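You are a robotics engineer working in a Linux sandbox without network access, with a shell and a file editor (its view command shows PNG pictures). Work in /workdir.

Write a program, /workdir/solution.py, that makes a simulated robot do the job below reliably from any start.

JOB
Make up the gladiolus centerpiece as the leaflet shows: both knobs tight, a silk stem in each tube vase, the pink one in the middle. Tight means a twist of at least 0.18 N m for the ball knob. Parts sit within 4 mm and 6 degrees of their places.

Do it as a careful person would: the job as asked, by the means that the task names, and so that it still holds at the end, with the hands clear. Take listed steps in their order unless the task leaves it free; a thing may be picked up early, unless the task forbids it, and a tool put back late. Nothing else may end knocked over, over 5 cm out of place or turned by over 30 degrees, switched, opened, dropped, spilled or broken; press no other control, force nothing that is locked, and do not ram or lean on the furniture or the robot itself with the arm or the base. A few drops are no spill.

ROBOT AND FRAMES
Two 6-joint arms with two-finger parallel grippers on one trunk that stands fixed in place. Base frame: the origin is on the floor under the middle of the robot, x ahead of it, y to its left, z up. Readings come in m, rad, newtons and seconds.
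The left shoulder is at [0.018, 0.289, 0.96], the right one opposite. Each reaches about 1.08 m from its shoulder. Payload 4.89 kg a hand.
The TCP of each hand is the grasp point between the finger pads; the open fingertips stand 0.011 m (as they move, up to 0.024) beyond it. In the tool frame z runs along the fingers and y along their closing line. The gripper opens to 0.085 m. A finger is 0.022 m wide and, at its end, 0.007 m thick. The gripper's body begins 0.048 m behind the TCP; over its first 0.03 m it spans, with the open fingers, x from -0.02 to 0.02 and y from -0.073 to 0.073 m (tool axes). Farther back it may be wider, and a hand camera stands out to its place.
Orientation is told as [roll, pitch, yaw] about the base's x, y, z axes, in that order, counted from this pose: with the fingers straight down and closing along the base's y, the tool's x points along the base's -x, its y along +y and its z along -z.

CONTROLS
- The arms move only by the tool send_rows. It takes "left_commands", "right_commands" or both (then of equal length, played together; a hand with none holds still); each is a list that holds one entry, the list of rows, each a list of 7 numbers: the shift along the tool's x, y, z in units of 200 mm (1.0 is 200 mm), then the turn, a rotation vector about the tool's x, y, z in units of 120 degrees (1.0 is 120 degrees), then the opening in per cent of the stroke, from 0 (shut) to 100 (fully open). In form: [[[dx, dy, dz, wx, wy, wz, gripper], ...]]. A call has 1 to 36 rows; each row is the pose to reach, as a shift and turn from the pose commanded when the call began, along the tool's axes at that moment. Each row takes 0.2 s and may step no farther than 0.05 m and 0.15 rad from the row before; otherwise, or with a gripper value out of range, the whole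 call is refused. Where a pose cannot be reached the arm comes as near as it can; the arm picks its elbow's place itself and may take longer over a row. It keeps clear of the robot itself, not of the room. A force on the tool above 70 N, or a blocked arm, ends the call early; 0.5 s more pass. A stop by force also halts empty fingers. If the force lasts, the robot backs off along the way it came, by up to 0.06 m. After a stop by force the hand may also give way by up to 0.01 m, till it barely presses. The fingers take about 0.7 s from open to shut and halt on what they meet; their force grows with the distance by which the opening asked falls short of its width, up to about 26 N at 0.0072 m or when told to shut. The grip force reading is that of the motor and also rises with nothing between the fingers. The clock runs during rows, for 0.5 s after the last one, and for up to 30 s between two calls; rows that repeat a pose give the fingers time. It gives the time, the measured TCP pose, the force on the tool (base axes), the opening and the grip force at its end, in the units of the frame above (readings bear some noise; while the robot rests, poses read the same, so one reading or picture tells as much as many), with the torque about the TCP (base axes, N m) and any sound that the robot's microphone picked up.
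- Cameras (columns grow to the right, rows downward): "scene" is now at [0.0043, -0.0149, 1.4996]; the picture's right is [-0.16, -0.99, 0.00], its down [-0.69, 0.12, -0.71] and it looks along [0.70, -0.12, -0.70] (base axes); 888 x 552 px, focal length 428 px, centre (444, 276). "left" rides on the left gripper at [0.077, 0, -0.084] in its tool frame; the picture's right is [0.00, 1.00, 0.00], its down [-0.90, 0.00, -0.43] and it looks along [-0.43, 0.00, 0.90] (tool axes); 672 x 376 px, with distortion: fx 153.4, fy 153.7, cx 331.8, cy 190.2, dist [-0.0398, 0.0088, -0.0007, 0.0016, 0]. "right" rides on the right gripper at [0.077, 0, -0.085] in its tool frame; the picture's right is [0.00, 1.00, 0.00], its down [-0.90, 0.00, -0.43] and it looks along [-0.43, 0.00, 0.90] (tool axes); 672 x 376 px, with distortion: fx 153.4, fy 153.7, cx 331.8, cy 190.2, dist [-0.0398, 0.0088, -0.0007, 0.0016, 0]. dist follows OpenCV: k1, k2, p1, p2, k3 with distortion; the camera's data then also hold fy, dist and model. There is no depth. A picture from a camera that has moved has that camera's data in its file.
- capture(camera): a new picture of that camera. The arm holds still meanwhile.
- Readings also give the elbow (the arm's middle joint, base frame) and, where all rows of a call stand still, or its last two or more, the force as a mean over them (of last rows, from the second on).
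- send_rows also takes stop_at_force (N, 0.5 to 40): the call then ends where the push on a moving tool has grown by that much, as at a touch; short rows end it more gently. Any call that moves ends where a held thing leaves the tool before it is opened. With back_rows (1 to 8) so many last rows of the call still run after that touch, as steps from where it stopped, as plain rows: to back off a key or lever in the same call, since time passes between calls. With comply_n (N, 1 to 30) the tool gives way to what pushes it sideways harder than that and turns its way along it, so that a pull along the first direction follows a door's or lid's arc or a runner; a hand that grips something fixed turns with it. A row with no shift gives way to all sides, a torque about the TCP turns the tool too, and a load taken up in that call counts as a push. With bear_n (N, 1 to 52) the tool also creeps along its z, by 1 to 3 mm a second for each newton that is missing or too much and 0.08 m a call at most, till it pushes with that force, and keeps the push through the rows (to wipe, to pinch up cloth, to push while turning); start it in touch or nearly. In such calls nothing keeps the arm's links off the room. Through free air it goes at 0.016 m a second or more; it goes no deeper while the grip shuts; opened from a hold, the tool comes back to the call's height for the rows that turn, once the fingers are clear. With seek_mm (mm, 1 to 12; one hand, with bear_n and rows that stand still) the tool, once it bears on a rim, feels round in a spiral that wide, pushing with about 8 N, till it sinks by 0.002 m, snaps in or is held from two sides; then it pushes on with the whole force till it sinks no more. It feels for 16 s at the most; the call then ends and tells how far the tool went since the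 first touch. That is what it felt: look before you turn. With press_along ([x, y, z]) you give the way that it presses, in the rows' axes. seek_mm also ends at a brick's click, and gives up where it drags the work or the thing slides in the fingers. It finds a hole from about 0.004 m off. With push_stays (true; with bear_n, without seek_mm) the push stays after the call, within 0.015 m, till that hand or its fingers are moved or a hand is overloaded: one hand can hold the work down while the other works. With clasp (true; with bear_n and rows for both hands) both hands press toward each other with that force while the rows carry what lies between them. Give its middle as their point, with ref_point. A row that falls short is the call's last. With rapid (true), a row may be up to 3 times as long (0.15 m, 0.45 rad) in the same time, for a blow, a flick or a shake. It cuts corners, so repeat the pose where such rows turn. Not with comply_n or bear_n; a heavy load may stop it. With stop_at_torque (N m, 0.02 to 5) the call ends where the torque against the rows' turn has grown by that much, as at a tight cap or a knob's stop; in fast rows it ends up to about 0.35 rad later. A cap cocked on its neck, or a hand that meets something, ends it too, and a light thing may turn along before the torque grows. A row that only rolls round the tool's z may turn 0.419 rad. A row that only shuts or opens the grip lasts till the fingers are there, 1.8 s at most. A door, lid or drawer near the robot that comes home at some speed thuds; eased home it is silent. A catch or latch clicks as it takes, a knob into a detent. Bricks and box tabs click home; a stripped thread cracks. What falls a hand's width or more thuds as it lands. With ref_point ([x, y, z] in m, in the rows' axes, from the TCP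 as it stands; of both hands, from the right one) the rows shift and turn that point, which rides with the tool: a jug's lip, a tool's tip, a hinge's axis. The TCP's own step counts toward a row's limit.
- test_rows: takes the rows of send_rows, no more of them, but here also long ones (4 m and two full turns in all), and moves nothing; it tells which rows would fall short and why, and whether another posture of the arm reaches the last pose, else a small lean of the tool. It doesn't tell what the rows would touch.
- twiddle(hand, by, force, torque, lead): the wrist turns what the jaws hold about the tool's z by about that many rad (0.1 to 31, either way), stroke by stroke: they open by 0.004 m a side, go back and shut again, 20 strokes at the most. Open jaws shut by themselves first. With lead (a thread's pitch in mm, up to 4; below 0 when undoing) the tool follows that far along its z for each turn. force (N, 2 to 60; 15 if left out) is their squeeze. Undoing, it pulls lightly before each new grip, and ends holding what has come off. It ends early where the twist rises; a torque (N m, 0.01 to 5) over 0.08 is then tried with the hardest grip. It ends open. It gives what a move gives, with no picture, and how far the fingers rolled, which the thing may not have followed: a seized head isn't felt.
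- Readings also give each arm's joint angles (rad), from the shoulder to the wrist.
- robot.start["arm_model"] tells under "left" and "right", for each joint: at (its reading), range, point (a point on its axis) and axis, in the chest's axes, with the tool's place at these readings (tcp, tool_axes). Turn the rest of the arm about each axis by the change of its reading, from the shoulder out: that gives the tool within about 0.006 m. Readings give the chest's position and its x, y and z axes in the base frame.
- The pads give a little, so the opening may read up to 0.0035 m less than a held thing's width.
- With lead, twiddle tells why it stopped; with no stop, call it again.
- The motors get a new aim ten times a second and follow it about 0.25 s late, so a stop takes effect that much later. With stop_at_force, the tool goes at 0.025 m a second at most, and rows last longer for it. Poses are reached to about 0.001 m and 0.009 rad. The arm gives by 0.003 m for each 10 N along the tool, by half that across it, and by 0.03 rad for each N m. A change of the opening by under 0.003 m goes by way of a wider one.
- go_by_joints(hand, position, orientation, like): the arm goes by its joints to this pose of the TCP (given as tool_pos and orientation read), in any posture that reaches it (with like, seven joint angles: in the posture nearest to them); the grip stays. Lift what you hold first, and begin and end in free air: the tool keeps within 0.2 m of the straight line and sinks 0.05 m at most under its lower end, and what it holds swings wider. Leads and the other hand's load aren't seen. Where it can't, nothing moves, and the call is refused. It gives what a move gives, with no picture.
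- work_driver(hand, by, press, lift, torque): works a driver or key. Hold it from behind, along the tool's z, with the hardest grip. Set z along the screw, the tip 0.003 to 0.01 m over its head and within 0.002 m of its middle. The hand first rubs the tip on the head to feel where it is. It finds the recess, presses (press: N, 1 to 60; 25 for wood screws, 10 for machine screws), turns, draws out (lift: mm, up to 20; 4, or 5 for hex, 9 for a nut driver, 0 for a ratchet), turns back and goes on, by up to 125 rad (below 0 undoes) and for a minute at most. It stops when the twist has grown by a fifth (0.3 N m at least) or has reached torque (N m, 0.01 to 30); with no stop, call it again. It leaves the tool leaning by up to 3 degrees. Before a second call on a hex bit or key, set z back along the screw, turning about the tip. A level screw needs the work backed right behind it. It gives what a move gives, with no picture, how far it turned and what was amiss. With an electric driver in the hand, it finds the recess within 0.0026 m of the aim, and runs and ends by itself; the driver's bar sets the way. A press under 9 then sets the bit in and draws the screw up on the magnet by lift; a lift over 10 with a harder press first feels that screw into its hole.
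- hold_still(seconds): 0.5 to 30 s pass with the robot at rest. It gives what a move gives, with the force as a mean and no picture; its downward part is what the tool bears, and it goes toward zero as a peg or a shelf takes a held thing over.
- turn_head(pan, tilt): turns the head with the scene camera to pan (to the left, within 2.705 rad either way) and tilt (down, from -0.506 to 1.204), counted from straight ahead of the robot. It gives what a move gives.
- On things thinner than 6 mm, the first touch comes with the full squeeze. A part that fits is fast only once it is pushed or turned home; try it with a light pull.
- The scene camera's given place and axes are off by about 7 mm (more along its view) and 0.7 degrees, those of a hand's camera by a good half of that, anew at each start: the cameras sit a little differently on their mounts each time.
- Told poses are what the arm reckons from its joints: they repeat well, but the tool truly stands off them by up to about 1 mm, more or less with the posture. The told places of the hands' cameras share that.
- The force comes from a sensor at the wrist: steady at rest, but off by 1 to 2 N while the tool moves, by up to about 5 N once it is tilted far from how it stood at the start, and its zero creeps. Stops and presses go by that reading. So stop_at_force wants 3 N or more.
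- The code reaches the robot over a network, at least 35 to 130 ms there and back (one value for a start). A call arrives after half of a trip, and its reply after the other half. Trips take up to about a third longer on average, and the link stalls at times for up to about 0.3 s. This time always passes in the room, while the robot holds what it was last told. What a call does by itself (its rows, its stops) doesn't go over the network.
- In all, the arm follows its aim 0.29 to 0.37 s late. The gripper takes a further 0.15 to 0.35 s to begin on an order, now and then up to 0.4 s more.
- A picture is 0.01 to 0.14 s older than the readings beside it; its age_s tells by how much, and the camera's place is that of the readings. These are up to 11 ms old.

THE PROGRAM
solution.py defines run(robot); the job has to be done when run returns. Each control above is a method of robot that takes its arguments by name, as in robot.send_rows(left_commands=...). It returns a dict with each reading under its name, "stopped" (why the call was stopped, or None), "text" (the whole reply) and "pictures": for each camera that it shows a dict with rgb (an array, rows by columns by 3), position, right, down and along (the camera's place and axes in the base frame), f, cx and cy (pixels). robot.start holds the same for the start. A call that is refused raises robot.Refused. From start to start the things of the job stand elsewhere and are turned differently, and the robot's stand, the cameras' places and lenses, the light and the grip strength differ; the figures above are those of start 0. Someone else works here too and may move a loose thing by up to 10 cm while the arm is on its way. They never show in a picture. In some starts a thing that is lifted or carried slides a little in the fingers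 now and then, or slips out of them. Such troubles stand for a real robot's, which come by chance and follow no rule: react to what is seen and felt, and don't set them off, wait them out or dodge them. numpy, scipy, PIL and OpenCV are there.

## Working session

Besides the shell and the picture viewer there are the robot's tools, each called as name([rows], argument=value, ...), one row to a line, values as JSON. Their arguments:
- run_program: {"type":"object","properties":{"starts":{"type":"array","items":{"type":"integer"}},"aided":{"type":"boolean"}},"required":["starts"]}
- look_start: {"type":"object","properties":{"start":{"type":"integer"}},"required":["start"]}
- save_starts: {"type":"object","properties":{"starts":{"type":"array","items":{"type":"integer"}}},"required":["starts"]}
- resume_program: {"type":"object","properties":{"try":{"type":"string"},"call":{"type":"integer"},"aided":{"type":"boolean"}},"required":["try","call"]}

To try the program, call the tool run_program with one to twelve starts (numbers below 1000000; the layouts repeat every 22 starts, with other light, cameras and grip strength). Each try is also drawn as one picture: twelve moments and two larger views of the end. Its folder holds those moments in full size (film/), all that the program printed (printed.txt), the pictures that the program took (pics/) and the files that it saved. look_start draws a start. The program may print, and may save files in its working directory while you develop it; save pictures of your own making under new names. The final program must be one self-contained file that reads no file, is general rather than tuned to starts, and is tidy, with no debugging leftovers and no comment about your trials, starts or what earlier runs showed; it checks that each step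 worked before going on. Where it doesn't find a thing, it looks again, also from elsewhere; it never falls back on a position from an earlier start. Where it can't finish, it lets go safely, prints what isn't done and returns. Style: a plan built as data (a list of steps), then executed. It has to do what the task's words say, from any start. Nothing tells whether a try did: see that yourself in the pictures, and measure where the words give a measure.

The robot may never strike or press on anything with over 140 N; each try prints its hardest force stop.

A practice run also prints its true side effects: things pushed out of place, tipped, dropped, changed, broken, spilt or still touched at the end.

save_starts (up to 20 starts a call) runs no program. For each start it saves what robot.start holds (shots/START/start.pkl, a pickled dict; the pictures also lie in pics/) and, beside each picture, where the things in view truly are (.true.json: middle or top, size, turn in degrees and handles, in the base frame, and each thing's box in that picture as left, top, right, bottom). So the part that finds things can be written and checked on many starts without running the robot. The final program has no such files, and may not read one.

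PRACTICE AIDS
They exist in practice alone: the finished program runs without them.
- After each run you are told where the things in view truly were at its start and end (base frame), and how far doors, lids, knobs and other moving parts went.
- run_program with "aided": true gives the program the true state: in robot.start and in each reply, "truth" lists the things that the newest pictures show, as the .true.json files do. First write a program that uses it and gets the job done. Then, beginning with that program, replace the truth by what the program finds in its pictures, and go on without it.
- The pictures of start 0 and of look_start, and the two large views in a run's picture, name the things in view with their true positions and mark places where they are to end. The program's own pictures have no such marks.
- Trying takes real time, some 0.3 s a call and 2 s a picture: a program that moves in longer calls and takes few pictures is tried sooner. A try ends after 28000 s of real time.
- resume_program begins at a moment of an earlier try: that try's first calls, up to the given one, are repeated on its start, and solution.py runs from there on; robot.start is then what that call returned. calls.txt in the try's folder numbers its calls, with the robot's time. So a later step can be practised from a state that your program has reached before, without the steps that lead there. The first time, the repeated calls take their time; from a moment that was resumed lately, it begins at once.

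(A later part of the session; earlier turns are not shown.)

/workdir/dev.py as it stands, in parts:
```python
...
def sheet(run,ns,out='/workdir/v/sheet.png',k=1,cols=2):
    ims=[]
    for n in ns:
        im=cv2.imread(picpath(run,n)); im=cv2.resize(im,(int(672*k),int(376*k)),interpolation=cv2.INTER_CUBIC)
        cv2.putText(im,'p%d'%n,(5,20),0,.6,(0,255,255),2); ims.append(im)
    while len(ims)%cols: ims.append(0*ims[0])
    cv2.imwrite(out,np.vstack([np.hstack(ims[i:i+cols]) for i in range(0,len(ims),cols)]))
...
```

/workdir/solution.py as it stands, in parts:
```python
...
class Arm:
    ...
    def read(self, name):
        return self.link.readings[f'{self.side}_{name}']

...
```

run_program(starts=[5,6,7,8,9,10,11,12])

```text
start 5: the program ran to its end; ended at 1027 s after 353 calls; force stops 0; side effects: none; picture: runs/030_start5/film.png
truly, at the start (base frame, m): vase stand base middle [0.791, -0.117, 0.804], turned 176.0 degrees; top rail middle [0.873, 0.094, 0.746], turned 1.0 degrees; tube vase middle [0.709, 0.296, 0.812], turned 9.0 degrees; silk gladiolus middle [0.833, -0.356, 0.776], turned -88.0 degrees; tube vase middle [0.854, 0.275, 0.818], turned -102.0 degrees; silk gladiolus middle [0.835, -0.431, 0.776], turned -88.0 degrees; tube vase middle [0.96, -0.094, 0.812], turned -156.0 degrees; silk gladiolus middle [0.831, -0.281, 0.776], turned -88.0 degrees; ball knob middle [0.774, 0.17, 0.757], turned 114.0 degrees; ball knob middle [0.72, 0.02, 0.757], turned -57.0 degrees; garage door remote middle [0.76, 0.49, 0.748], turned 7.0 degrees; tube holder middle [0.854, 0.275, 0.753], turned -102.0 degrees; blue mailer right inner wall middle [0.745, 0.593, 0.741], turned to -0.0 degrees (shut 90.0, open 0.0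); stem rest middle [0.825, -0.357, 0.759], turned -88.0 degrees; blue mailer right wall top middle [0.745, 0.625, 0.741], turned to -0.0 degrees (shut 90.0, open 0.0); blue mailer right front ear middle [0.671, 0.67, 0.741], turned to -0.0 degrees (shut 90.0, open 0.0)
truly, at the end (base frame, m): vase stand base middle [0.772, -0.114, 0.804], turned 157.0 degrees; top rail middle [0.772, -0.114, 0.854], turned -24.0 degrees; tube vase middle [0.772, -0.114, 0.824], turned -12.0 degrees; silk gladiolus middle [0.717, -0.082, 0.939], turned -92.0 degrees; tube vase middle [0.708, -0.086, 0.824], turned -126.0 degrees; silk gladiolus middle [0.781, -0.115, 0.939], turned -61.0 degrees; tube vase middle [0.837, -0.142, 0.824], turned 168.0 degrees; silk gladiolus middle [0.844, -0.136, 0.939], turned -60.0 degrees; ball knob middle [0.664, -0.067, 0.877], turned 85.0 degrees; ball knob middle [0.88, -0.161, 0.877], turned -116.0 degrees
truly, parts that move: blue mailer right inner wall turns from 90 (shut) to 0 (open) degrees: -0 at the start, -0 to -0 on the way, -0 at the end; blue mailer right wall top turns from 90 (shut) to 0 (open) degrees: -0 at the start, -0 to -0 on the way, -0 at the end; blue mailer right front ear turns from 90 (shut) to 0 (open) degrees: -0 at the start, -0 to -0 on the way, -0 at the end; blue mailer right outer wall turns from 90 (shut) to 0 (open) degrees: -0 at the start, -0 to -0 on the way, -0 at the end; blue mailer right back ear turns from 90 (shut) to 0 (open) degrees: 0 at the start, 0 to 0 on the way, 0 at the end
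screw a knob onto the near post: the knob does not find the stud
The centerpiece is made up.

start 6: the program ran to its end; ended at 1064 s after 365 calls; force stops 0; side effects: none; picture: runs/030_start6/film.png
truly, at the start (base frame, m): vase stand base middle [0.784, -0.283, 0.804], turned -168.0 degrees; top rail middle [0.826, -0.013, 0.746], turned 171.0 degrees; tube vase middle [0.643, 0.09, 0.812], turned 157.0 degrees; silk gladiolus middle [0.821, -0.54, 0.776], turned -94.0 degrees; tube vase middle [0.813, -0.177, 0.812], turned 176.0 degrees; silk gladiolus middle [0.815, -0.615, 0.776], turned -94.0 degrees; tube vase middle [0.808, -0.116, 0.812], turned -95.0 degrees; silk gladiolus middle [0.827, -0.465, 0.776], turned -94.0 degrees; ball knob middle [0.697, 0.245, 0.757], turned 39.0 degrees; ball knob middle [0.811, 0.174, 0.757], turned -69.0 degrees; stem rest middle [0.813, -0.539, 0.759], turned -94.0 degrees; garage door remote middle [0.76, 0.34, 0.748], turned 7.0 degrees; post cap middle [0.77, -0.71, 0.758], turned -90.0 degrees
truly, at the end (base frame, m): vase stand base middle [0.783, -0.281, 0.804], turned -168.0 degrees; top rail middle [0.783, -0.28, 0.854], turned -168.0 degrees; tube vase middle [0.852, -0.266, 0.824], turned 139.0 degrees; silk gladiolus middle [0.72, -0.301, 0.939], turned -78.0 degrees; tube vase middle [0.714, -0.295, 0.824], turned -172.0 degrees; silk gladiolus middle [0.791, -0.273, 0.938], turned -79.0 degrees; tube vase middle [0.783, -0.28, 0.824], turned -158.0 degrees; silk gladiolus middle [0.861, -0.269, 0.939], turned -51.0 degrees; ball knob middle [0.898, -0.256, 0.877], turned 3.0 degrees; ball knob middle [0.667, -0.305, 0.877], turned -19.0 degrees
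truly, parts that move: blue mailer right inner wall turns from 90 (shut) to 0 (open) degrees: -0 at the start, -0 to -0 on the way, -0 at the end; blue mailer right wall top turns from 90 (shut) to 0 (open) degrees: -0 at the start, -0 to -0 on the way, -0 at the end; blue mailer right outer wall turns from 90 (shut) to 0 (open) degrees: -0 at the start, -0 to -0 on the way, -0 at the end; blue mailer right front ear turns from 90 (shut) to 0 (open) degrees: -0 at the start, -0 to -0 on the way, -0 at the end; blue mailer right back ear turns from 90 (shut) to 0 (open) degrees: 0 at the start, 0 to 0 on the way, 0 at the end
The centerpiece is made up.

start 7: the program ran to its end; ended at 803 s after 278 calls; force stops 0; side effects: none; picture: runs/030_start7/film.png
truly, at the start (base frame, m): vase stand base middle [0.818, -0.188, 0.804], turned 14.0 degrees; top rail middle [0.862, -0.022, 0.746], turned -158.0 degrees; tube vase middle [0.728, 0.247, 0.812], turned 22.0 degrees; silk gladiolus middle [0.819, -0.4, 0.776], turned -90.0 degrees; tube vase middle [0.87, 0.114, 0.812], turned -129.0 degrees; silk gladiolus middle [0.819, -0.475, 0.776], turned -90.0 degrees; tube vase middle [0.99, 0.234, 0.812], turned -21.0 degrees; silk gladiolus middle [0.819, -0.325, 0.776], turned -90.0 degrees; ball knob middle [0.662, 0.112, 0.757], turned 84.0 degrees; ball knob middle [0.747, 0.107, 0.757], turned 141.0 degrees; stem rest middle [0.811, -0.4, 0.759], turned -90.0 degrees; garage door remote middle [0.76, 0.44, 0.748], turned 7.0 degrees; tube holder middle [0.86, 0.195, 0.753], turned -90.0 degrees
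truly, at the end (base frame, m): vase stand base middle [0.776, -0.206, 0.804], turned 5.0 degrees; top rail middle [0.776, -0.207, 0.854], turned -175.0 degrees; tube vase middle [0.728, 0.247, 0.812], turned 22.0 degrees; silk gladiolus middle [0.819, -0.4, 0.776], turned -90.0 degrees; tube vase middle [0.87, 0.114, 0.812], turned -129.0 degrees; silk gladiolus middle [0.819, -0.475, 0.776], turned -90.0 degrees; tube vase middle [0.99, 0.234, 0.812], turned -21.0 degrees; silk gladiolus middle [0.819, -0.325, 0.776], turned -90.0 degrees; ball knob middle [0.694, 0.102, 0.753], turned -77.0 degrees; ball knob middle [0.894, -0.197, 0.877], turned 79.0 degrees
truly, parts that move: blue mailer right inner wall turns from 90 (shut) to 0 (open) degrees: -0 at the start, -0 to -0 on the way, -0 at the end; blue mailer right wall top turns from 90 (shut) to 0 (open) degrees: -0 at the start, -0 to -0 on the way, -0 at the end; blue mailer right outer wall turns from 90 (shut) to 0 (open) degrees: -0 at the start, -0 to -0 on the way, -0 at the end; blue mailer right front ear turns from 90 (shut) to 0 (open) degrees: -0 at the start, -0 to -0 on the way, -0 at the end; blue mailer right back ear turns from 90 (shut) to 0 (open) degrees: 0 at the start, 0 to 0 on the way, 0 at the end
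screw a knob onto the far post: the knob has slipped out of the right hand
screw a knob onto the far post: the base is not in sight
screw a knob onto the near post: no such knob is in sight
screw a knob onto the near post: the base is not in sight
screw a knob onto the near post: the knob could not be picked up
screw a knob onto the near post: no such knob is in sight
screw a knob onto the near post: the base is not in sight
Not done: screw a knob onto the near post; tighten the near knob; stand a tube vase in the far hole; stand a tube vase in the middle hole; stand a tube vase in the near hole; put a white stem in the far vase; put the pink stem in the middle vase; put a white stem in the near vase; clear the hands and look the centerpiece over

start 8: the program ran to its end; ended at 992 s after 337 calls; force stops 0; side effects: none; picture: runs/030_start8/film.png
truly, at the start (base frame, m): vase stand base middle [0.824, -0.248, 0.804], turned -20.0 degrees; top rail middle [0.809, -0.08, 0.746], turned -17.0 degrees; tube vase middle [0.632, 0.047, 0.812], turned 100.0 degrees; silk gladiolus middle [0.811, -0.549, 0.776], turned -91.0 degrees; tube vase middle [0.834, 0.154, 0.812], turned 105.0 degrees; silk gladiolus middle [0.809, -0.624, 0.776], turned -91.0 degrees; tube vase middle [0.986, -0.073, 0.812], turned -127.0 degrees; silk gladiolus middle [0.812, -0.474, 0.776], turned -91.0 degrees; ball knob middle [0.68, 0.023, 0.757], turned -31.0 degrees; ball knob middle [0.73, 0.054, 0.757], turned 169.0 degrees; stem rest middle [0.803, -0.549, 0.759], turned -91.0 degrees; garage door remote middle [0.76, 0.34, 0.748], turned 7.0 degrees; tube holder middle [0.86, 0.095, 0.753], turned -90.0 degrees; blue mailer right inner wall middle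 [0.745, 0.443, 0.741], turned to -0.0 degrees (shut 90.0, open 0.0)
truly, at the end (base frame, m): vase stand base middle [0.801, -0.247, 0.804], turned -29.0 degrees; top rail middle [0.801, -0.247, 0.854], turned -29.0 degrees; tube vase middle [0.862, -0.28, 0.824], turned 41.0 degrees; silk gladiolus middle [0.744, -0.205, 0.939], turned -114.0 degrees; tube vase middle [0.801, -0.246, 0.824], turned 46.0 degrees; silk gladiolus middle [0.81, -0.242, 0.939], turned -88.0 degrees; tube vase middle [0.739, -0.213, 0.824], turned -171.0 degrees; silk gladiolus middle [0.862, -0.271, 0.939], turned -80.0 degrees; ball knob middle [0.697, -0.191, 0.877], turned 116.0 degrees; ball knob middle [0.905, -0.303, 0.877], turned 29.0 degrees
truly, parts that move: blue mailer right inner wall turns from 90 (shut) to 0 (open) degrees: -0 at the start, -0 to -0 on the way, -0 at the end; blue mailer right wall top turns from 90 (shut) to 0 (open) degrees: -0 at the start, -0 to -0 on the way, -0 at the end; blue mailer right outer wall turns from 90 (shut) to 0 (open) degrees: -0 at the start, -0 to -0 on the way, -0 at the end; blue mailer right front ear turns from 90 (shut) to 0 (open) degrees: -0 at the start, -0 to -0 on the way, -0 at the end; blue mailer right back ear turns from 90 (shut) to 0 (open) degrees: 0 at the start, 0 to 0 on the way, 0 at the end
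The centerpiece is made up.

start 9: the program ran to its end; ended at 1000 s after 342 calls; force stops 0; side effects: none; picture: runs/030_start9/film.png
truly, at the start (base frame, m): vase stand base middle [0.823, -0.286, 0.804], turned -12.0 degrees; top rail middle [0.664, -0.047, 0.746], turned -84.0 degrees; tube vase middle [0.677, 0.179, 0.812], turned 100.0 degrees; silk gladiolus middle [0.815, -0.5, 0.776], turned -85.0 degrees; tube vase middle [0.913, 0.212, 0.812], turned 118.0 degrees; silk gladiolus middle [0.821, -0.575, 0.776], turned -85.0 degrees; tube vase middle [1.006, 0.123, 0.812], turned 146.0 degrees; silk gladiolus middle [0.808, -0.426, 0.776], turned -85.0 degrees; ball knob middle [0.665, 0.248, 0.757], turned 143.0 degrees; ball knob middle [0.784, 0.206, 0.757], turned -101.0 degrees; garage door remote middle [0.76, 0.34, 0.748], turned 7.0 degrees; blue mailer right inner wall middle [0.745, 0.443, 0.741], turned to -0.0 degrees (shut 90.0, open 0.0); blue mailer right wall top middle [0.745, 0.475, 0.741], turned to -0.0 degrees (shut 90.0, open 0.0); tube holder middle [0.86, 0.095, 0.753], turned -90.0 degrees; blue mailer right front ear middle [0.671, 0.52, 0.741], turned to -0.0 degrees (shut 90.0, open 0.0); blue mailer right outer wall middle [0.745, 0.507, 0.741], turned to -0.0 degrees (shut 90.0, open 0.0)
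truly, at the end (base frame, m): vase stand base middle [0.79, -0.265, 0.804], turned -13.0 degrees; top rail middle [0.79, -0.265, 0.854], turned 167.0 degrees; tube vase middle [0.858, -0.28, 0.824], turned 57.0 degrees; silk gladiolus middle [0.725, -0.241, 0.939], turned -81.0 degrees; tube vase middle [0.79, -0.265, 0.824], turned 76.0 degrees; silk gladiolus middle [0.798, -0.259, 0.938], turned -76.0 degrees; tube vase middle [0.722, -0.249, 0.824], turned 148.0 degrees; silk gladiolus middle [0.867, -0.282, 0.939], turned -71.0 degrees; ball knob middle [0.905, -0.292, 0.877], turned 47.0 degrees; ball knob middle [0.675, -0.239, 0.877], turned -148.0 degrees
truly, parts that move: blue mailer right inner wall turns from 90 (shut) to 0 (open) degrees: -0 at the start, -0 to -0 on the way, -0 at the end; blue mailer right wall top turns from 90 (shut) to 0 (open) degrees: -0 at the start, -0 to -0 on the way, -0 at the end; blue mailer right front ear turns from 90 (shut) to 0 (open) degrees: -0 at the start, -0 to -0 on the way, -0 at the end; blue mailer right outer wall turns from 90 (shut) to 0 (open) degrees: -0 at the start, -0 to -0 on the way, -0 at the end; blue mailer right back ear turns from 90 (shut) to 0 (open) degrees: 0 at the start, 0 to 0 on the way, 0 at the end; blue mailer right lid wing turns from 90 (shut) to 0 (open) degrees: 0 at the start, 0 to 0 on the way, 0 at the end
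The centerpiece is made up.

start 10: the program ran to its end; ended at 1624 s after 568 calls; force stops 0; side effects: none; picture: runs/030_start10/film.png
truly, at the start (base frame, m): vase stand base middle [0.789, -0.13, 0.804], turned 176.0 degrees; top rail middle [0.866, 0.116, 0.746], turned 7.0 degrees; tube vase middle [0.732, 0.223, 0.812], turned -49.0 degrees; silk gladiolus middle [0.96, -0.361, 0.776], turned -98.0 degrees; tube vase middle [0.74, 0.337, 0.812], turned 159.0 degrees; silk gladiolus middle [0.949, -0.435, 0.776], turned -98.0 degrees; tube vase middle [0.801, 0.033, 0.812], turned -61.0 degrees; silk gladiolus middle [0.97, -0.286, 0.776], turned -98.0 degrees; ball knob middle [0.65, 0.192, 0.757], turned -103.0 degrees; ball knob middle [0.691, 0.038, 0.757], turned 27.0 degrees; garage door remote middle [0.76, 0.49, 0.748], turned 7.0 degrees; blue mailer right inner wall middle [0.745, 0.593, 0.741], turned to -0.0 degrees (shut 90.0, open 0.0); blue mailer right wall top middle [0.745, 0.625, 0.741], turned to -0.0 degrees (shut 90.0, open 0.0); blue mailer right front ear middle [0.671, 0.67, 0.741], turned to -0.0 degrees (shut 90.0, open 0.0); blue mailer right outer wall middle [0.745, 0.657, 0.741], turned to -0.0 degrees (shut 90.0, open 0.0); tube holder middle [0.86, 0.245, 0.753], turned -90.0 degrees
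truly, at the end (base frame, m): vase stand base middle [0.765, -0.129, 0.804], turned 157.0 degrees; top rail middle [0.765, -0.129, 0.854], turned -23.0 degrees; tube vase middle [0.765, -0.129, 0.824], turned -72.0 degrees; silk gladiolus middle [0.832, -0.147, 0.939], turned -20.0 degrees; tube vase middle [0.701, -0.101, 0.825], turned 93.0 degrees; silk gladiolus middle [0.771, -0.136, 0.939], turned -84.0 degrees; tube vase middle [0.83, -0.157, 0.824], turned -114.0 degrees; silk gladiolus middle [0.709, -0.106, 0.939], turned -65.0 degrees; ball knob middle [0.657, -0.083, 0.877], turned -118.0 degrees; ball knob middle [0.874, -0.175, 0.877], turned -51.0 degrees
truly, parts that move: blue mailer right inner wall turns from 90 (shut) to 0 (open) degrees: -0 at the start, -0 to -0 on the way, -0 at the end; blue mailer right wall top turns from 90 (shut) to 0 (open) degrees: -0 at the start, -0 to -0 on the way, -0 at the end; blue mailer right front ear turns from 90 (shut) to 0 (open) degrees: -0 at the start, -0 to -0 on the way, -0 at the end; blue mailer right outer wall turns from 90 (shut) to 0 (open) degrees: -0 at the start, -0 to -0 on the way, -0 at the end; blue mailer right back ear turns from 90 (shut) to 0 (open) degrees: 0 at the start, 0 to 0 on the way, 0 at the end
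stand a tube vase in the far hole: the tube vase does not go through the rail
stand a tube vase in the near hole: the stand does not stay in place
stand a tube vase in the near hole: the stand does not stay in place
stand a tube vase in the near hole: the stand does not stay in place
The centerpiece is made up.

start 11: the program ran to its end; ended at 1032 s after 356 calls; force stops 16, the hardest at 70 N; side effects: vases tube2 is still touched; picture: runs/030_start11/film.png
truly, at the start (base frame, m): vase stand base middle [0.861, -0.125, 0.804], turned 165.0 degrees; top rail middle [0.831, 0.068, 0.746], turned -15.0 degrees; tube vase middle [0.845, 0.308, 0.812], turned 3.0 degrees; silk gladiolus middle [0.837, -0.361, 0.776], turned -86.0 degrees; tube vase middle [0.839, 0.361, 0.812], turned 64.0 degrees; silk gladiolus middle [0.843, -0.436, 0.776], turned -86.0 degrees; tube vase middle [1.024, 0.001, 0.812], turned -171.0 degrees; silk gladiolus middle [0.831, -0.286, 0.776], turned -86.0 degrees; ball knob middle [0.819, 0.42, 0.757], turned 95.0 degrees; ball knob middle [0.695, 0.217, 0.757], turned 134.0 degrees; garage door remote middle [0.76, 0.49, 0.748], turned 7.0 degrees; tube holder middle [0.86, 0.245, 0.753], turned -90.0 degrees
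truly, at the end (base frame, m): vase stand base middle [0.785, 0.116, 0.804], turned 137.0 degrees; top rail middle [0.784, 0.117, 0.854], turned -44.0 degrees; tube vase middle [0.784, 0.117, 0.824], turned -52.0 degrees; silk gladiolus middle [0.837, -0.361, 0.776], turned -86.0 degrees; tube vase middle [0.835, 0.068, 0.824], turned 94.0 degrees; silk gladiolus middle [0.843, -0.436, 0.776], turned -86.0 degrees; tube vase middle [0.434, 0.628, 1.16], turned -75.0 degrees; silk gladiolus middle [0.831, -0.286, 0.776], turned -86.0 degrees; ball knob middle [0.699, 0.197, 0.877], turned -28.0 degrees; ball knob middle [0.871, 0.035, 0.877], turned 40.0 degrees
truly, parts that move: blue mailer right inner wall turns from 90 (shut) to 0 (open) degrees: -0 at the start, -0 to -0 on the way, -0 at the end; blue mailer right wall top turns from 90 (shut) to 0 (open) degrees: -0 at the start, -0 to -0 on the way, -0 at the end; blue mailer right outer wall turns from 90 (shut) to 0 (open) degrees: -0 at the start, -0 to -0 on the way, -0 at the end; blue mailer right front ear turns from 90 (shut) to 0 (open) degrees: -0 at the start, -0 to -0 on the way, -0 at the end; blue mailer right back ear turns from 90 (shut) to 0 (open) degrees: 0 at the start, 0 to 0 on the way, 0 at the end
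stand a tube vase in the near hole: the tube vase does not go into its socket
stand a tube vase in the near hole: the tube vase does not go into its socket
stand a tube vase in the near hole: the tube vase found no footing
stand a tube vase in the near hole: the tube vase found no footing
stand a tube vase in the near hole: the tube vase found no footing
while clearing up: the tube vase found no footing
Not done: stand a tube vase in the near hole; put a white stem in the far vase; put the pink stem in the middle vase; put a white stem in the near vase; clear the hands and look the centerpiece over

start 12: the program ran to its end; ended at 402 s after 152 calls; force stops 0; side effects: none; picture: runs/030_start12/film.png
truly, at the start (base frame, m): vase stand base middle [0.763, -0.117, 0.804], turned 75.0 degrees; top rail middle [0.953, -0.185, 0.746], turned -104.0 degrees; tube vase middle [0.735, 0.12, 0.812], turned 27.0 degrees; silk gladiolus middle [0.843, -0.52, 0.776], turned -94.0 degrees; tube vase middle [0.727, 0.203, 0.812], turned -11.0 degrees; silk gladiolus middle [0.837, -0.595, 0.776], turned -94.0 degrees; tube vase middle [0.882, 0.013, 0.812], turned -2.0 degrees; silk gladiolus middle [0.848, -0.446, 0.776], turned -94.0 degrees; ball knob middle [0.631, 0.064, 0.757], turned -172.0 degrees; ball knob middle [0.727, 0.068, 0.757], turned 45.0 degrees; garage door remote middle [0.76, 0.34, 0.748], turned 7.0 degrees; blue mailer right inner wall middle [0.745, 0.443, 0.741], turned to -0.0 degrees (shut 90.0, open 0.0); blue mailer right front ear middle [0.671, 0.52, 0.741], turned to -0.0 degrees (shut 90.0, open 0.0); stem rest middle [0.835, -0.52, 0.759], turned -94.0 degrees; blue mailer right wall top middle [0.745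, 0.475, 0.741], turned to -0.0 degrees (shut 90.0, open 0.0); blue mailer right outer wall middle [0.745, 0.507, 0.741], turned to -0.0 degrees (shut 90.0, open 0.0)
truly, at the end (base frame, m): vase stand base middle [0.763, -0.117, 0.804], turned 75.0 degrees; top rail middle [0.762, -0.117, 0.854], turned -105.0 degrees; tube vase middle [0.735, 0.12, 0.812], turned 27.0 degrees; silk gladiolus middle [0.843, -0.52, 0.776], turned -94.0 degrees; tube vase middle [0.727, 0.203, 0.812], turned -11.0 degrees; silk gladiolus middle [0.837, -0.595, 0.776], turned -94.0 degrees; tube vase middle [0.882, 0.013, 0.812], turned -2.0 degrees; silk gladiolus middle [0.848, -0.446, 0.776], turned -94.0 degrees; ball knob middle [0.692, 0.045, 0.753], turned -120.0 degrees; ball knob middle [0.634, 0.115, 0.753], turned 34.0 degrees
truly, parts that move: blue mailer right inner wall turns from 90 (shut) to 0 (open) degrees: -0 at the start, -0 to -0 on the way, -0 at the end; blue mailer right front ear turns from 90 (shut) to 0 (open) degrees: -0 at the start, -0 to -0 on the way, -0 at the end; blue mailer right wall top turns from 90 (shut) to 0 (open) degrees: -0 at the start, -0 to -0 on the way, -0 at the end; blue mailer right outer wall turns from 90 (shut) to 0 (open) degrees: -0 at the start, -0 to -0 on the way, -0 at the end; blue mailer right back ear turns from 90 (shut) to 0 (open) degrees: 0 at the start, 0 to 0 on the way, 0 at the end
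screw a knob onto the far post: the knob has slipped out of the right hand
screw a knob onto the far post: the knob has slipped out of the right hand
screw a knob onto the far post: no such knob is in sight
screw a knob onto the far post: no such knob is in sight
screw a knob onto the far post: no such knob is in sight
Not done: screw a knob onto the far post; tighten the far knob; screw a knob onto the near post; tighten the near knob; stand a tube vase in the far hole; stand a tube vase in the middle hole; stand a tube vase in the near hole; put a white stem in the far vase; put the pink stem in the middle vase; put a white stem in the near vase; clear the hands and look the centerpiece over
```

```bash
cd /workdir; grep -a -v "best \|joint" runs/030_start11/log.txt | cut -c1-210 | tail -n +2 | awk '/STEP stand a tube vase in the near/{f=1} f||/STEP|take|!!/' | head -90
```

```text
  56.6 STEP set the rail on the posts call 21 cpu 13
  56.6  take rail right c0.4 p0.15 x-0.002 r0.00 (0.8303 0.0681 0.7398 y165.0) -> (0.8613 -0.1252 0.8478 y165.2)
  83.5  take rail right c0.6 p0.30 x-0.004 r0.00 (0.7851 0.1377 0.7401 y163.8) -> (0.8613 -0.1252 0.8478 y165.2)
 122.0 STEP screw a knob onto the far post call 51 cpu 14
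 122.0  take stand right c0.2 p0.00 x0.000 r0.00 (0.8621 -0.1246 0.7401 y164.9) -> (0.7821 -0.1046 0.7401 y146.6)
 142.8  take knob right c2.3 p0.00 x0.000 r0.00 (0.6949 0.2175 0.7400 y0.0) -> (0.8808 -0.1697 0.8606 y146.8)
 365.8 STEP tighten the far knob call 98 cpu 16
 365.8  take knob right c3.1 p0.00 x0.000 r0.00 (0.8808 -0.1695 0.8606 y-33.2) -> (0.8808 -0.1695 0.8606 y-33.2)
 433.0 STEP screw a knob onto the near post call 137 cpu 16
 433.0  take knob left c3.4 p0.00 x0.000 r0.00 (0.8187 0.4207 0.7400 y0.0) -> (0.6844 -0.0396 0.8606 y146.1)
 644.6 STEP tighten the near knob call 162 cpu 17
 644.6  take knob left c2.5 p0.00 x0.000 r0.00 (0.6844 -0.0386 0.8605 y-34.2) -> (0.6844 -0.0386 0.8605 y-34.2)
0.10/9 0.06/10 0.07/10 0.02/9 0.09/7 0.06/7 0.13/7 0.12/7 0.13/8 0.19/8 0.16/8 0.20/8 0.22/8 0.20/8 0.27/6  692.6 STEP stand a tube vase in the far hole call 194 cpu 18
 692.6  take tube vase left c2.0 p0.60 x-0.003 r0.00 (0.8385 0.3611 0.7400 y0.0) -> (0.8383 -0.1445 0.7524 y145.5)
 742.2 STEP stand a tube vase in the middle hole call 220 cpu 18
 742.2  take tube vase left c1.6 p0.40 x-0.002 r0.00 (0.8440 0.3088 0.7400 y0.0) -> (0.7813 -0.1046 0.7523 y145.3)
 798.9 STEP stand a tube vase in the near hole call 250 cpu 19
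 798.9  take tube vase left c2.4 p1.00 x-0.005 r0.00 (1.0249 0.0014 0.7400 y0.0) -> (0.7234 -0.0650 0.7523 y145.5)
 803.0   confirm p51 tube vase True a0.90 n96 d2.0 (1.0266 0.0003 0.7400 y0.0)
 809.8   confirm p52 tube vase True a0.85 n71 d0.1 (1.0265 0.0003 0.7400 y0.0)
 814.3   gripped w0.0244 23.9 [ 0.4 -0.2 -1.1] call 259
 816.7   in hand p53 a0.73/0.73 n61 [-3.3  1.6 -1.8] [ 7. 13. -0.]
 823.8   in hand p54 a0.79/0.86 n61 [-2.9  1.6 -2.1] [ 9. 14. -0.]
 823.8   confirm p54 stand True a0.83 n120 d0.9 (0.7807 -0.1046 0.7403 y145.2)
 829.3   in hand p55 a0.70/0.61 n61 [-2.8  1.6 -1. ] [ 8. 10. -0.]
 829.3   confirm p55 stand True a0.64 n46 d0.2 (0.7807 -0.1045 0.7402 y145.2)
 833.5   lower to 0.096: False 0.0966 [ 0.6  0.6 -1.6]
 833.5   in hand p56 a0.87/0.77 n26 [-2.4  1.5  0.1] [ 6.  9. -0.]
 833.5   confirm p56 stand True a0.73 n28 d0.5 (0.7806 -0.1047 0.7403 y145.1)
 844.0   lower to 0.008: True 0.0257 [ 1.   0.5 -0.4]
 852.7   in hand p57 a0.00/0.00 n0 [-3.5  1.7  0.1] [ 8. 17. -0.]
 854.1   lower to 0.008: True 0.0257 [ 1.7  0.4 -0.9]
 862.9   in hand p58 a0.00/0.00 n0 [-3.5  1.7  0.1] [ 8. 17. -0.]
 864.3   lower to 0.008: True 0.0253 [ 1.2  0.2 -0.4]
 872.7   in hand p59 a0.00/0.00 n0 [-3.5  1.7  0.1] [ 8. 17. -0.]
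 874.1   lower to 0.008: True 0.0248 [ 1.1  0.2 -0.2]
 883.2   in hand p60 a0.00/0.00 n0 [-3.5  1.7  0.1] [ 8. 17. -0.]
 884.6   lower to 0.008: True 0.0245 [ 0.6  0.  -0.1]
 894.0   in hand p61 a0.00/0.00 n0 [-3.5  1.7  0.1] [ 8. 17. -0.]
stand a tube vase in the near hole: the tube vase does not go into its socket
 898.2   in hand p62 a0.68/0.72 n60 [-6.5  1.3 -1.5] [ 5. 30. -0.]
 904.0   in hand p63 a0.85/0.83 n61 [-6.   1.3 -2.4] [ 6. 29. -0.]
 904.0   confirm p63 stand True a0.83 n124 d2.3 (0.7795 -0.1028 0.7402 y145.1)
 909.4   in hand p64 a0.69/0.65 n61 [-6.4  1.2 -1.4] [ 5. 30. -0.]
 909.4   confirm p64 stand True a0.66 n44 d0.0 (0.7795 -0.1028 0.7402 y145.1)
 913.7   lower to 0.096: False 0.0963 [ 0.6  0.6 -1.6]
 913.7   in hand p65 a0.83/0.81 n28 [-4.3  1.2  0.2] [ 5. 15. -0.]
 913.7   confirm p65 stand True a0.77 n27 d0.5 (0.7794 -0.1030 0.7402 y145.0)
 920.1   lower to 0.008: True 0.0233 [ 0.3  0.2 -0.2]
 928.9   in hand p66 a0.00/0.00 n0 [-6.6  1.   0.2] [ 3. 33. -0.]
 930.3   lower to 0.008: True 0.0231 [ 1.5 -0.2 -0.6]
 939.5   in hand p67 a0.00/0.00 n0 [-6.6  1.   0.2] [ 3. 33. -0.]
 940.8   lower to 0.008: True 0.0230 [ 1.2  0.1 -0.5]
 949.3   in hand p68 a0.00/0.00 n0 [-6.6  1.   0.2] [ 3. 33. -0.]
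 950.7   lower to 0.008: True 0.0225 [ 1.1 -1.3 -0.7]
 959.8   in hand p69 a0.00/0.00 n0 [-6.6  1.   0.2] [ 3. 33. -0.]
 961.2   lower to 0.008: True 0.0223 [ 0.9  0.  -0.9]
 970.8   in hand p70 a0.43/0.00 n0 [ 0.2  0.1 -0. ] [ 0. -1. -0.]
stand a tube vase in the near hole: the tube vase does not go into its socket
 980.7   SOUND heard: thud
 980.7   in hand p71 a0.05/0.05 n59 [ 0.2  0.1 -0. ] [ 0. -1. -0.]
 982.4   !! call 326 stopped in row 6 (left hand): the force on the tool passed its limit at 70 N (the readings are from after the stop); the commanded pose is now the measured one [0.7763, 0.1178, 0.9185] [0.4
 983.6   !! call 327 stopped in row 4 (left hand): the force on the tool passed its limit at 70 N (the readings are from after the stop); the commanded pose is now the measured one [0.7762, 0.119, 0.9183] [0.45
 984.9   !! call 328 stopped in row 4 (left hand): the force on the tool passed its limit at 70 N (the readings are from after the stop); the commanded pose is now the measured one [0.7745, 0.1191, 0.9177] [0.4
 986.1   !! call 329 stopped in row 4 (left hand): the force on the tool passed its limit at 70 N (the readings are from after the stop); the commanded pose is now the measured one [0.7765, 0.1203, 0.9183] [0.4
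 986.9   lower to -0.006: True 0.0435 [ 0.1 -0.8  2.3]
stand a tube vase in the near hole: the tube vase found no footing
 992.3   in hand p72 a0.21/0.21 n59 [ 0.2  0.1 -0. ] [ 0. -1. -0.]
 994.0   !! call 334 stopped in row 6 (left hand): the force on the tool passed its limit at 70 N (the readings are from after the stop); the commanded pose is now the measured one [0.7747, 0.1195, 0.9184] [0.4
 995.4   !! call 335 stopped in row 5 (left hand): the force on the tool passed its limit at 70 N (the readings are from after the stop); the commanded pose is now the measured one [0.777, 0.1194, 0.9183] [0.45
 996.4   !! call 336 stopped in row 3 (left hand): the force on the tool passed its limit at 70 N (the readings are from after the stop); the commanded pose is now the measured one [0.777, 0.1195, 0.918] [0.451
 997.7   !! call 337 stopped in row 4 (left hand): the force on the tool passed its limit at 70 N (the readings are from after the stop); the commanded pose is now the measured one [0.7759, 0.1206, 0.9182] [0.4
 998.3   lower to -0.006: True 0.0435 [ 0.1 -0.9  1.3]
stand a tube vase in the near hole: the tube vase found no footing
1003.7   in hand p73 a0.10/0.14 n59 [ 0.2  0.1 -0. ] [ 0. -1. -0.]
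1005.4   !! call 342 stopped in row 6 (left hand): the force on the tool passed its limit at 70 N (the readings are from after the stop); the commanded pose is now the measured one [0.7761, 0.1202, 0.9184] [0.4
1006.6   !! call 343 stopped in row 3 (left hand): the force on the tool passed its limit at 70 N (the readings are from after the stop); the commanded pose is now the measured one [0.7761, 0.1204, 0.9183] [0.4
1007.8   !! call 344 stopped in row 4 (left hand): the force on the tool passed its limit at 70 N (the readings are from after the stop); the commanded pose is now the measured one [0.7756, 0.1206, 0.9181] [0.4
1009.0   !! call 345 stopped in row 4 (left hand): the force on the tool passed its limit at 70 N (the readings are from after the stop); the commanded pose is now the measured one [0.7757, 0.1191, 0.9184] [0.4
1009.7   lower to -0.006: True 0.0418 [ 1.3  1.4 -0.9]
stand a tube vase in the near hole: the tube vase found no footing
1015.1   in hand p74 a0.17/0.15 n59 [ 0.2  0.1 -0. ] [ 0. -1. -0.]
1016.7   !! call 350 stopped in row 5 (left hand): the force on the tool passed its limit at 70 N (the readings are from after the stop); the commanded pose is now the measured one [0.7762, 0.1196, 0.9185] [0.4
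1018.1   !! call 351 stopped in row 4 (left hand): the force on the tool passed its limit at 70 N (the readings are from after the stop); the commanded pose is now the measured one [0.7757, 0.1196, 0.9182] [0.4
1019.2   !! call 352 stopped in row 3 (left hand): the force on the tool passed its limit at 70 N (the readings are from after the stop); the commanded pose is now the measured one [0.7758, 0.12, 0.9181] [0.451
1020.4   !! call 353 stopped in row 4 (left hand): the force on the tool passed its limit at 70 N (the readings are from after the stop); the commanded pose is now the measured one [0.7757, 0.1207, 0.9181] [0.4
1021.5   lower to -0.006: True 0.0418 [-0.4  0.8  2.2]
while clearing up: the tube vase found no footing
Not done: stand a tube vase in the near hole; put a white stem in the far vase; put the pink stem in the middle vase; put a white stem in the near vase; clear the hands and look the centerpiece over
```

```bash
cd /workdir && for s in 7 12; do echo == $s; grep -a -v "best stem\|best tube\|joint" runs/030_start$s/log.txt | cut -c1-190 | awk '/STEP screw/{f=1} f' | head -62; done
```

```text
== 7
 109.0 STEP screw a knob onto the far post call 44 cpu 14
 109.0  take stand right c0.0 p0.00 x0.000 r0.00 (0.8172 -0.1883 0.7400 y13.3) -> (0.7772 -0.2083 0.7400 y4.1)
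 112.4   confirm p16 stand True a0.76 n224 d0.2 (0.8171 -0.1882 0.7399 y13.3)
 115.2   confirm p17 stand True a0.68 n206 d0.2 (0.8171 -0.1881 0.7400 y13.3)
 120.3   gripped w0.0459 43.9 [-0.2  0.2  0.3] call 50
 126.7   confirm p18 stand True a0.67 n214 d0.7 (0.7775 -0.2075 0.7400 y4.3)
 126.7  take knob right c1.7 p0.00 x0.000 r0.00 (0.6624 0.1120 0.7400 y0.0) -> (0.8952 -0.1987 0.8600 y-175.7)
 131.6   confirm p19 knob True a0.76 n29 d1.3 (0.6612 0.1116 0.7400 y0.0)
 138.2   confirm p20 knob True a0.74 n27 d0.6 (0.6618 0.1117 0.7400 y0.0)
 142.9   gripped w0.0252 44.1 [-0.4  0.5  0.7] call 63
 145.2   in hand p21 a0.60/0.60 n6 [0.3 0.1 0.2] [-0.  0.  0.]
 147.9   SOUND heard: thud
 147.9   !! call 66 stopped in row 11 (right hand): the held thing left the tool; the commanded pose is now the measured one [0.4507, 0.631, 1.1498] [0.6618, 0.1111, 0.9611]
screw a knob onto the far post: the knob has slipped out of the right hand
   best stand 0.39 (0.7773 -0.2081 0.7401 y4.3) 
screw a knob onto the far post: the base is not in sight
   best stand 0.41 (0.7774 -0.2081 0.7403 y4.3) 
   best knob 0.51 (0.7464 0.1077 0.7400 y0.0) 
   best knob 0.24 (0.7336 0.2032 0.7400 y0.0) 
 251.5  take knob right c1.7 p0.00 x0.000 r0.00 (0.7464 0.1077 0.7400 y0.0) -> (0.8950 -0.1992 0.8603 y-175.7)
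 267.6   confirm p40 knob True a0.73 n29 d0.7 (0.7465 0.1070 0.7400 y0.0)
 274.4   confirm p41 knob True a0.74 n27 d0.4 (0.7464 0.1074 0.7400 y0.0)
 278.9   gripped w0.0252 44.2 [-0.5  0.2  0.9] call 115
 281.1   in hand p42 a0.45/0.45 n7 [-0.1  0.  -0.1] [-0. -0. -0.]
 287.9   in hand p43 a0.55/0.55 n7 [0.4 0.1 0.3] [-0.  0. -0.]
 287.9   confirm p43 stand True a0.90 n165 d0.4 (0.7776 -0.2079 0.7402 y-175.8)
 291.3   in hand p44 a0.55/0.55 n7 [0.2 0.1 0.1] [-0.  0. -0.]
 291.3   confirm p44 stand True a0.71 n134 d0.4 (0.7775 -0.2078 0.7402 y-175.6)
 299.5   lower to 0.122: True 0.1259 [-0.4  0.1  0.9]
 365.1   twiddle 18.326 None [0.8935, -0.1986, 0.8956]
 429.2   twiddle 15.708 None [0.8939, -0.198, 0.8937]
 464.9   twiddle 3.56 the twist at the wrist rose to the torque asked for [0.8941, -0.1979, 0.8934]
 468.6   in place p45 knob True a0.75 n28 [-0.9  1.2 -0.9]
 468.6 STEP tighten the far knob call 133 cpu 27
 468.6  take knob right c3.3 p0.00 x0.000 r0.00 (0.8952 -0.1988 0.8602 y4.4) -> (0.8952 -0.1988 0.8602 y4.4)
 471.4   confirm p46 stand True a0.79 n169 d2.0 (0.7761 -0.2067 0.7401 y-175.7)
 478.1   confirm p47 stand True a0.68 n141 d0.1 (0.7760 -0.2066 0.7402 y-175.7)
 486.8   gripped w0.0252 43.8 [0.4 0.1 1.2] call 146
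0.09/9 0.07/10 0.13/9 0.15/10 0.13/9 0.11/9 0.10/9 0.09/9 0.09/9 0.13/10 0.19/10 0.19/10 0.24/8 0.25/9  512.0 STEP screw a knob onto the near post call 164 cpu 27
screw a knob onto the near post: no such knob is in sight
   best stand 0.34 (0.7755 -0.2068 0.7402 y4.5) 
screw a knob onto the near post: the base is not in sight
   best stand 0.49 (0.7755 -0.2068 0.7401 y4.4) 
   best knob 0.32 (0.7308 0.2058 0.7400 y0.0) 
 614.1  take knob right c6.2 p0.60 x-0.006 r0.00 (0.7308 0.2058 0.7400 y0.0) -> (0.7050 0.0400 0.7400 y0.0)
 628.7   confirm p66 knob False a0.40 n27 d0.0 (0.7308 0.2058 0.7400 y0.0)
   best knob 0.38 (0.7255 0.1958 0.7400 y0.0) 
 628.7  take knob right c4.6 p0.30 x-0.003 r0.00 (0.7255 0.1958 0.7400 y0.0) -> (0.6900 0.0850 0.7400 y0.0)
 632.7   confirm p67 knob True a0.57 n26 d5.3 (0.7277 0.2006 0.7400 y0.0)
 635.4   confirm p68 knob False a0.35 n27 d0.0 (0.7277 0.2006 0.7400 y0.0)
   best knob 0.26 (0.7288 0.2040 0.7400 y0.0) 
   best knob 0.57 (0.7161 0.2018 0.7400 y0.0) 
 644.0  take knob right c4.2 p0.60 x-0.006 r0.00 (0.7161 0.2018 0.7400 y0.0) -> (0.7050 0.0400 0.7400 y0.0)
 651.6   confirm p70 knob True a0.50 n28 d11.5 (0.7180 0.1905 0.7400 y0.0)
 651.6  take knob right c5.5 p0.00 x0.000 r0.00 (0.7180 0.1905 0.7400 y0.0) -> (0.6578 -0.2160 0.8601 y-175.6)
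 656.0   confirm p71 knob False a0.38 n29 d0.0 (0.7180 0.1905 0.7400 y0.0)
   best knob 0.51 (0.7298 0.2046 0.7400 y0.0) 
 656.0  take knob right c5.9 p0.60 x-0.006 r0.00 (0.7298 0.2046 0.7400 y0.0) -> (0.7050 0.0400 0.7400 y0.0)
 661.7   confirm p72 knob True a0.53 n27 d8.1 (0.7275 0.1968 0.7400 y0.0)
 661.7  take knob right c4.8 p0.30 x-0.003 r0.00 (0.7275 0.1968 0.7400 y0.0) -> (0.6900 0.0850 0.7400 y0.0)
 665.7   confirm p73 knob True a0.76 n26 d3.9 (0.7258 0.2003 0.7400 y0.0)
 672.3   confirm p74 knob False a0.35 n27 d0.0 (0.7258 0.2003 0.7400 y0.0)
== 12
 121.3 STEP screw a knob onto the far post call 51 cpu 14
 121.3  take knob right c1.4 p0.00 x0.000 r0.00 (0.6301 0.0644 0.7400 y0.0) -> (0.7921 -0.0038 0.8602 y-104.9)
 126.5   confirm p18 knob True a0.84 n28 d0.6 (0.6303 0.0638 0.7400 y0.0)
 130.8   confirm p19 knob True a0.75 n28 d0.3 (0.6305 0.0638 0.7400 y0.0)
 135.6   gripped w0.0252 37.8 [0.4 0.1 0.4] call 58
 138.0   in hand p20 a0.64/0.64 n7 [0.4 0.1 0.4] [-0.  0.  0.]
 141.4   SOUND heard: thud
 141.4   !! call 61 stopped in row 13 (right hand): the held thing left the tool; the commanded pose is now the measured one [0.4489, 0.6319, 1.1479] [0.6685, 0.0333, 0.9635]
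screw a knob onto the far post: the knob has slipped out of the right hand
   best stand 0.61 (0.7621 -0.1173 0.7399 y75.2) 
   best knob 0.49 (0.7274 0.0684 0.7400 y0.0) 
   best knob 0.20 (0.6885 0.0493 0.7400 y0.0) 
 193.7  take knob right c4.9 p0.30 x-0.003 r0.00 (0.7274 0.0684 0.7400 y0.0) -> (0.6450 -0.0050 0.7400 y0.0)
 210.2   confirm p30 knob True a0.77 n27 d0.9 (0.7271 0.0676 0.7400 y0.0)
 216.9   confirm p31 knob True a0.74 n27 d0.9 (0.7275 0.0684 0.7400 y0.0)
 221.8   gripped w0.0244 37.9 [ 0.3 -0.6  0.5] call 90
 227.0   !! call 92 stopped in row 11 (right hand): the held thing left the tool; the commanded pose is now the measured one [0.4498, 0.6297, 1.1503] [0.6442, -0.0034, 0.8235]
screw a knob onto the far post: the knob has slipped out of the right hand
   best stand 0.51 (0.7622 -0.1172 0.7399 y75.3) 
   best knob 0.26 (0.6887 0.0477 0.7400 y0.0) 
screw a knob onto the far post: no such knob is in sight
   best stand 0.43 (0.7620 -0.1173 0.7401 y75.3) 
   best knob 0.14 (0.6879 0.0498 0.7400 y0.0) 
screw a knob onto the far post: no such knob is in sight
   best stand 0.64 (0.7621 -0.1172 0.7399 y75.2) 
   best knob 0.24 (0.6352 0.1127 0.7400 y0.0) 
screw a knob onto the far post: no such knob is in sight
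Not done: screw a knob onto the far post; tighten the far knob; screw a knob onto the near post; tighten the near knob; stand a tube vase in the far hole; stand a tube vase in the middle hol
```

```bash
cd /workdir && for d in runs/030_start*; do echo $d $(stat -c %y $d/solution.py | cut -c12-19) $(stat -c %y $d/printed.txt | cut -c12-19) $(grep -a "STEP" $d/log.txt | tail -1 | grep -ao "cpu.*"); done; python3 -c "
exec(open('dev.py').read())
sheet('030_start11',[52,53,55,56,57,62,70,71])"
```

```text
runs/030_start10 21:57:00 22:24:05 cpu 52
runs/030_start11 21:56:57 22:15:00 cpu 19
runs/030_start12 21:56:57 22:04:41 cpu 14
runs/030_start5 21:56:32 22:14:17 cpu 23
runs/030_start6 21:56:59 22:14:07 cpu 26
runs/030_start7 21:56:31 22:11:55 cpu 27
runs/030_start8 21:56:32 22:14:35 cpu 24
runs/030_start9 21:56:31 22:13:42 cpu 22
```

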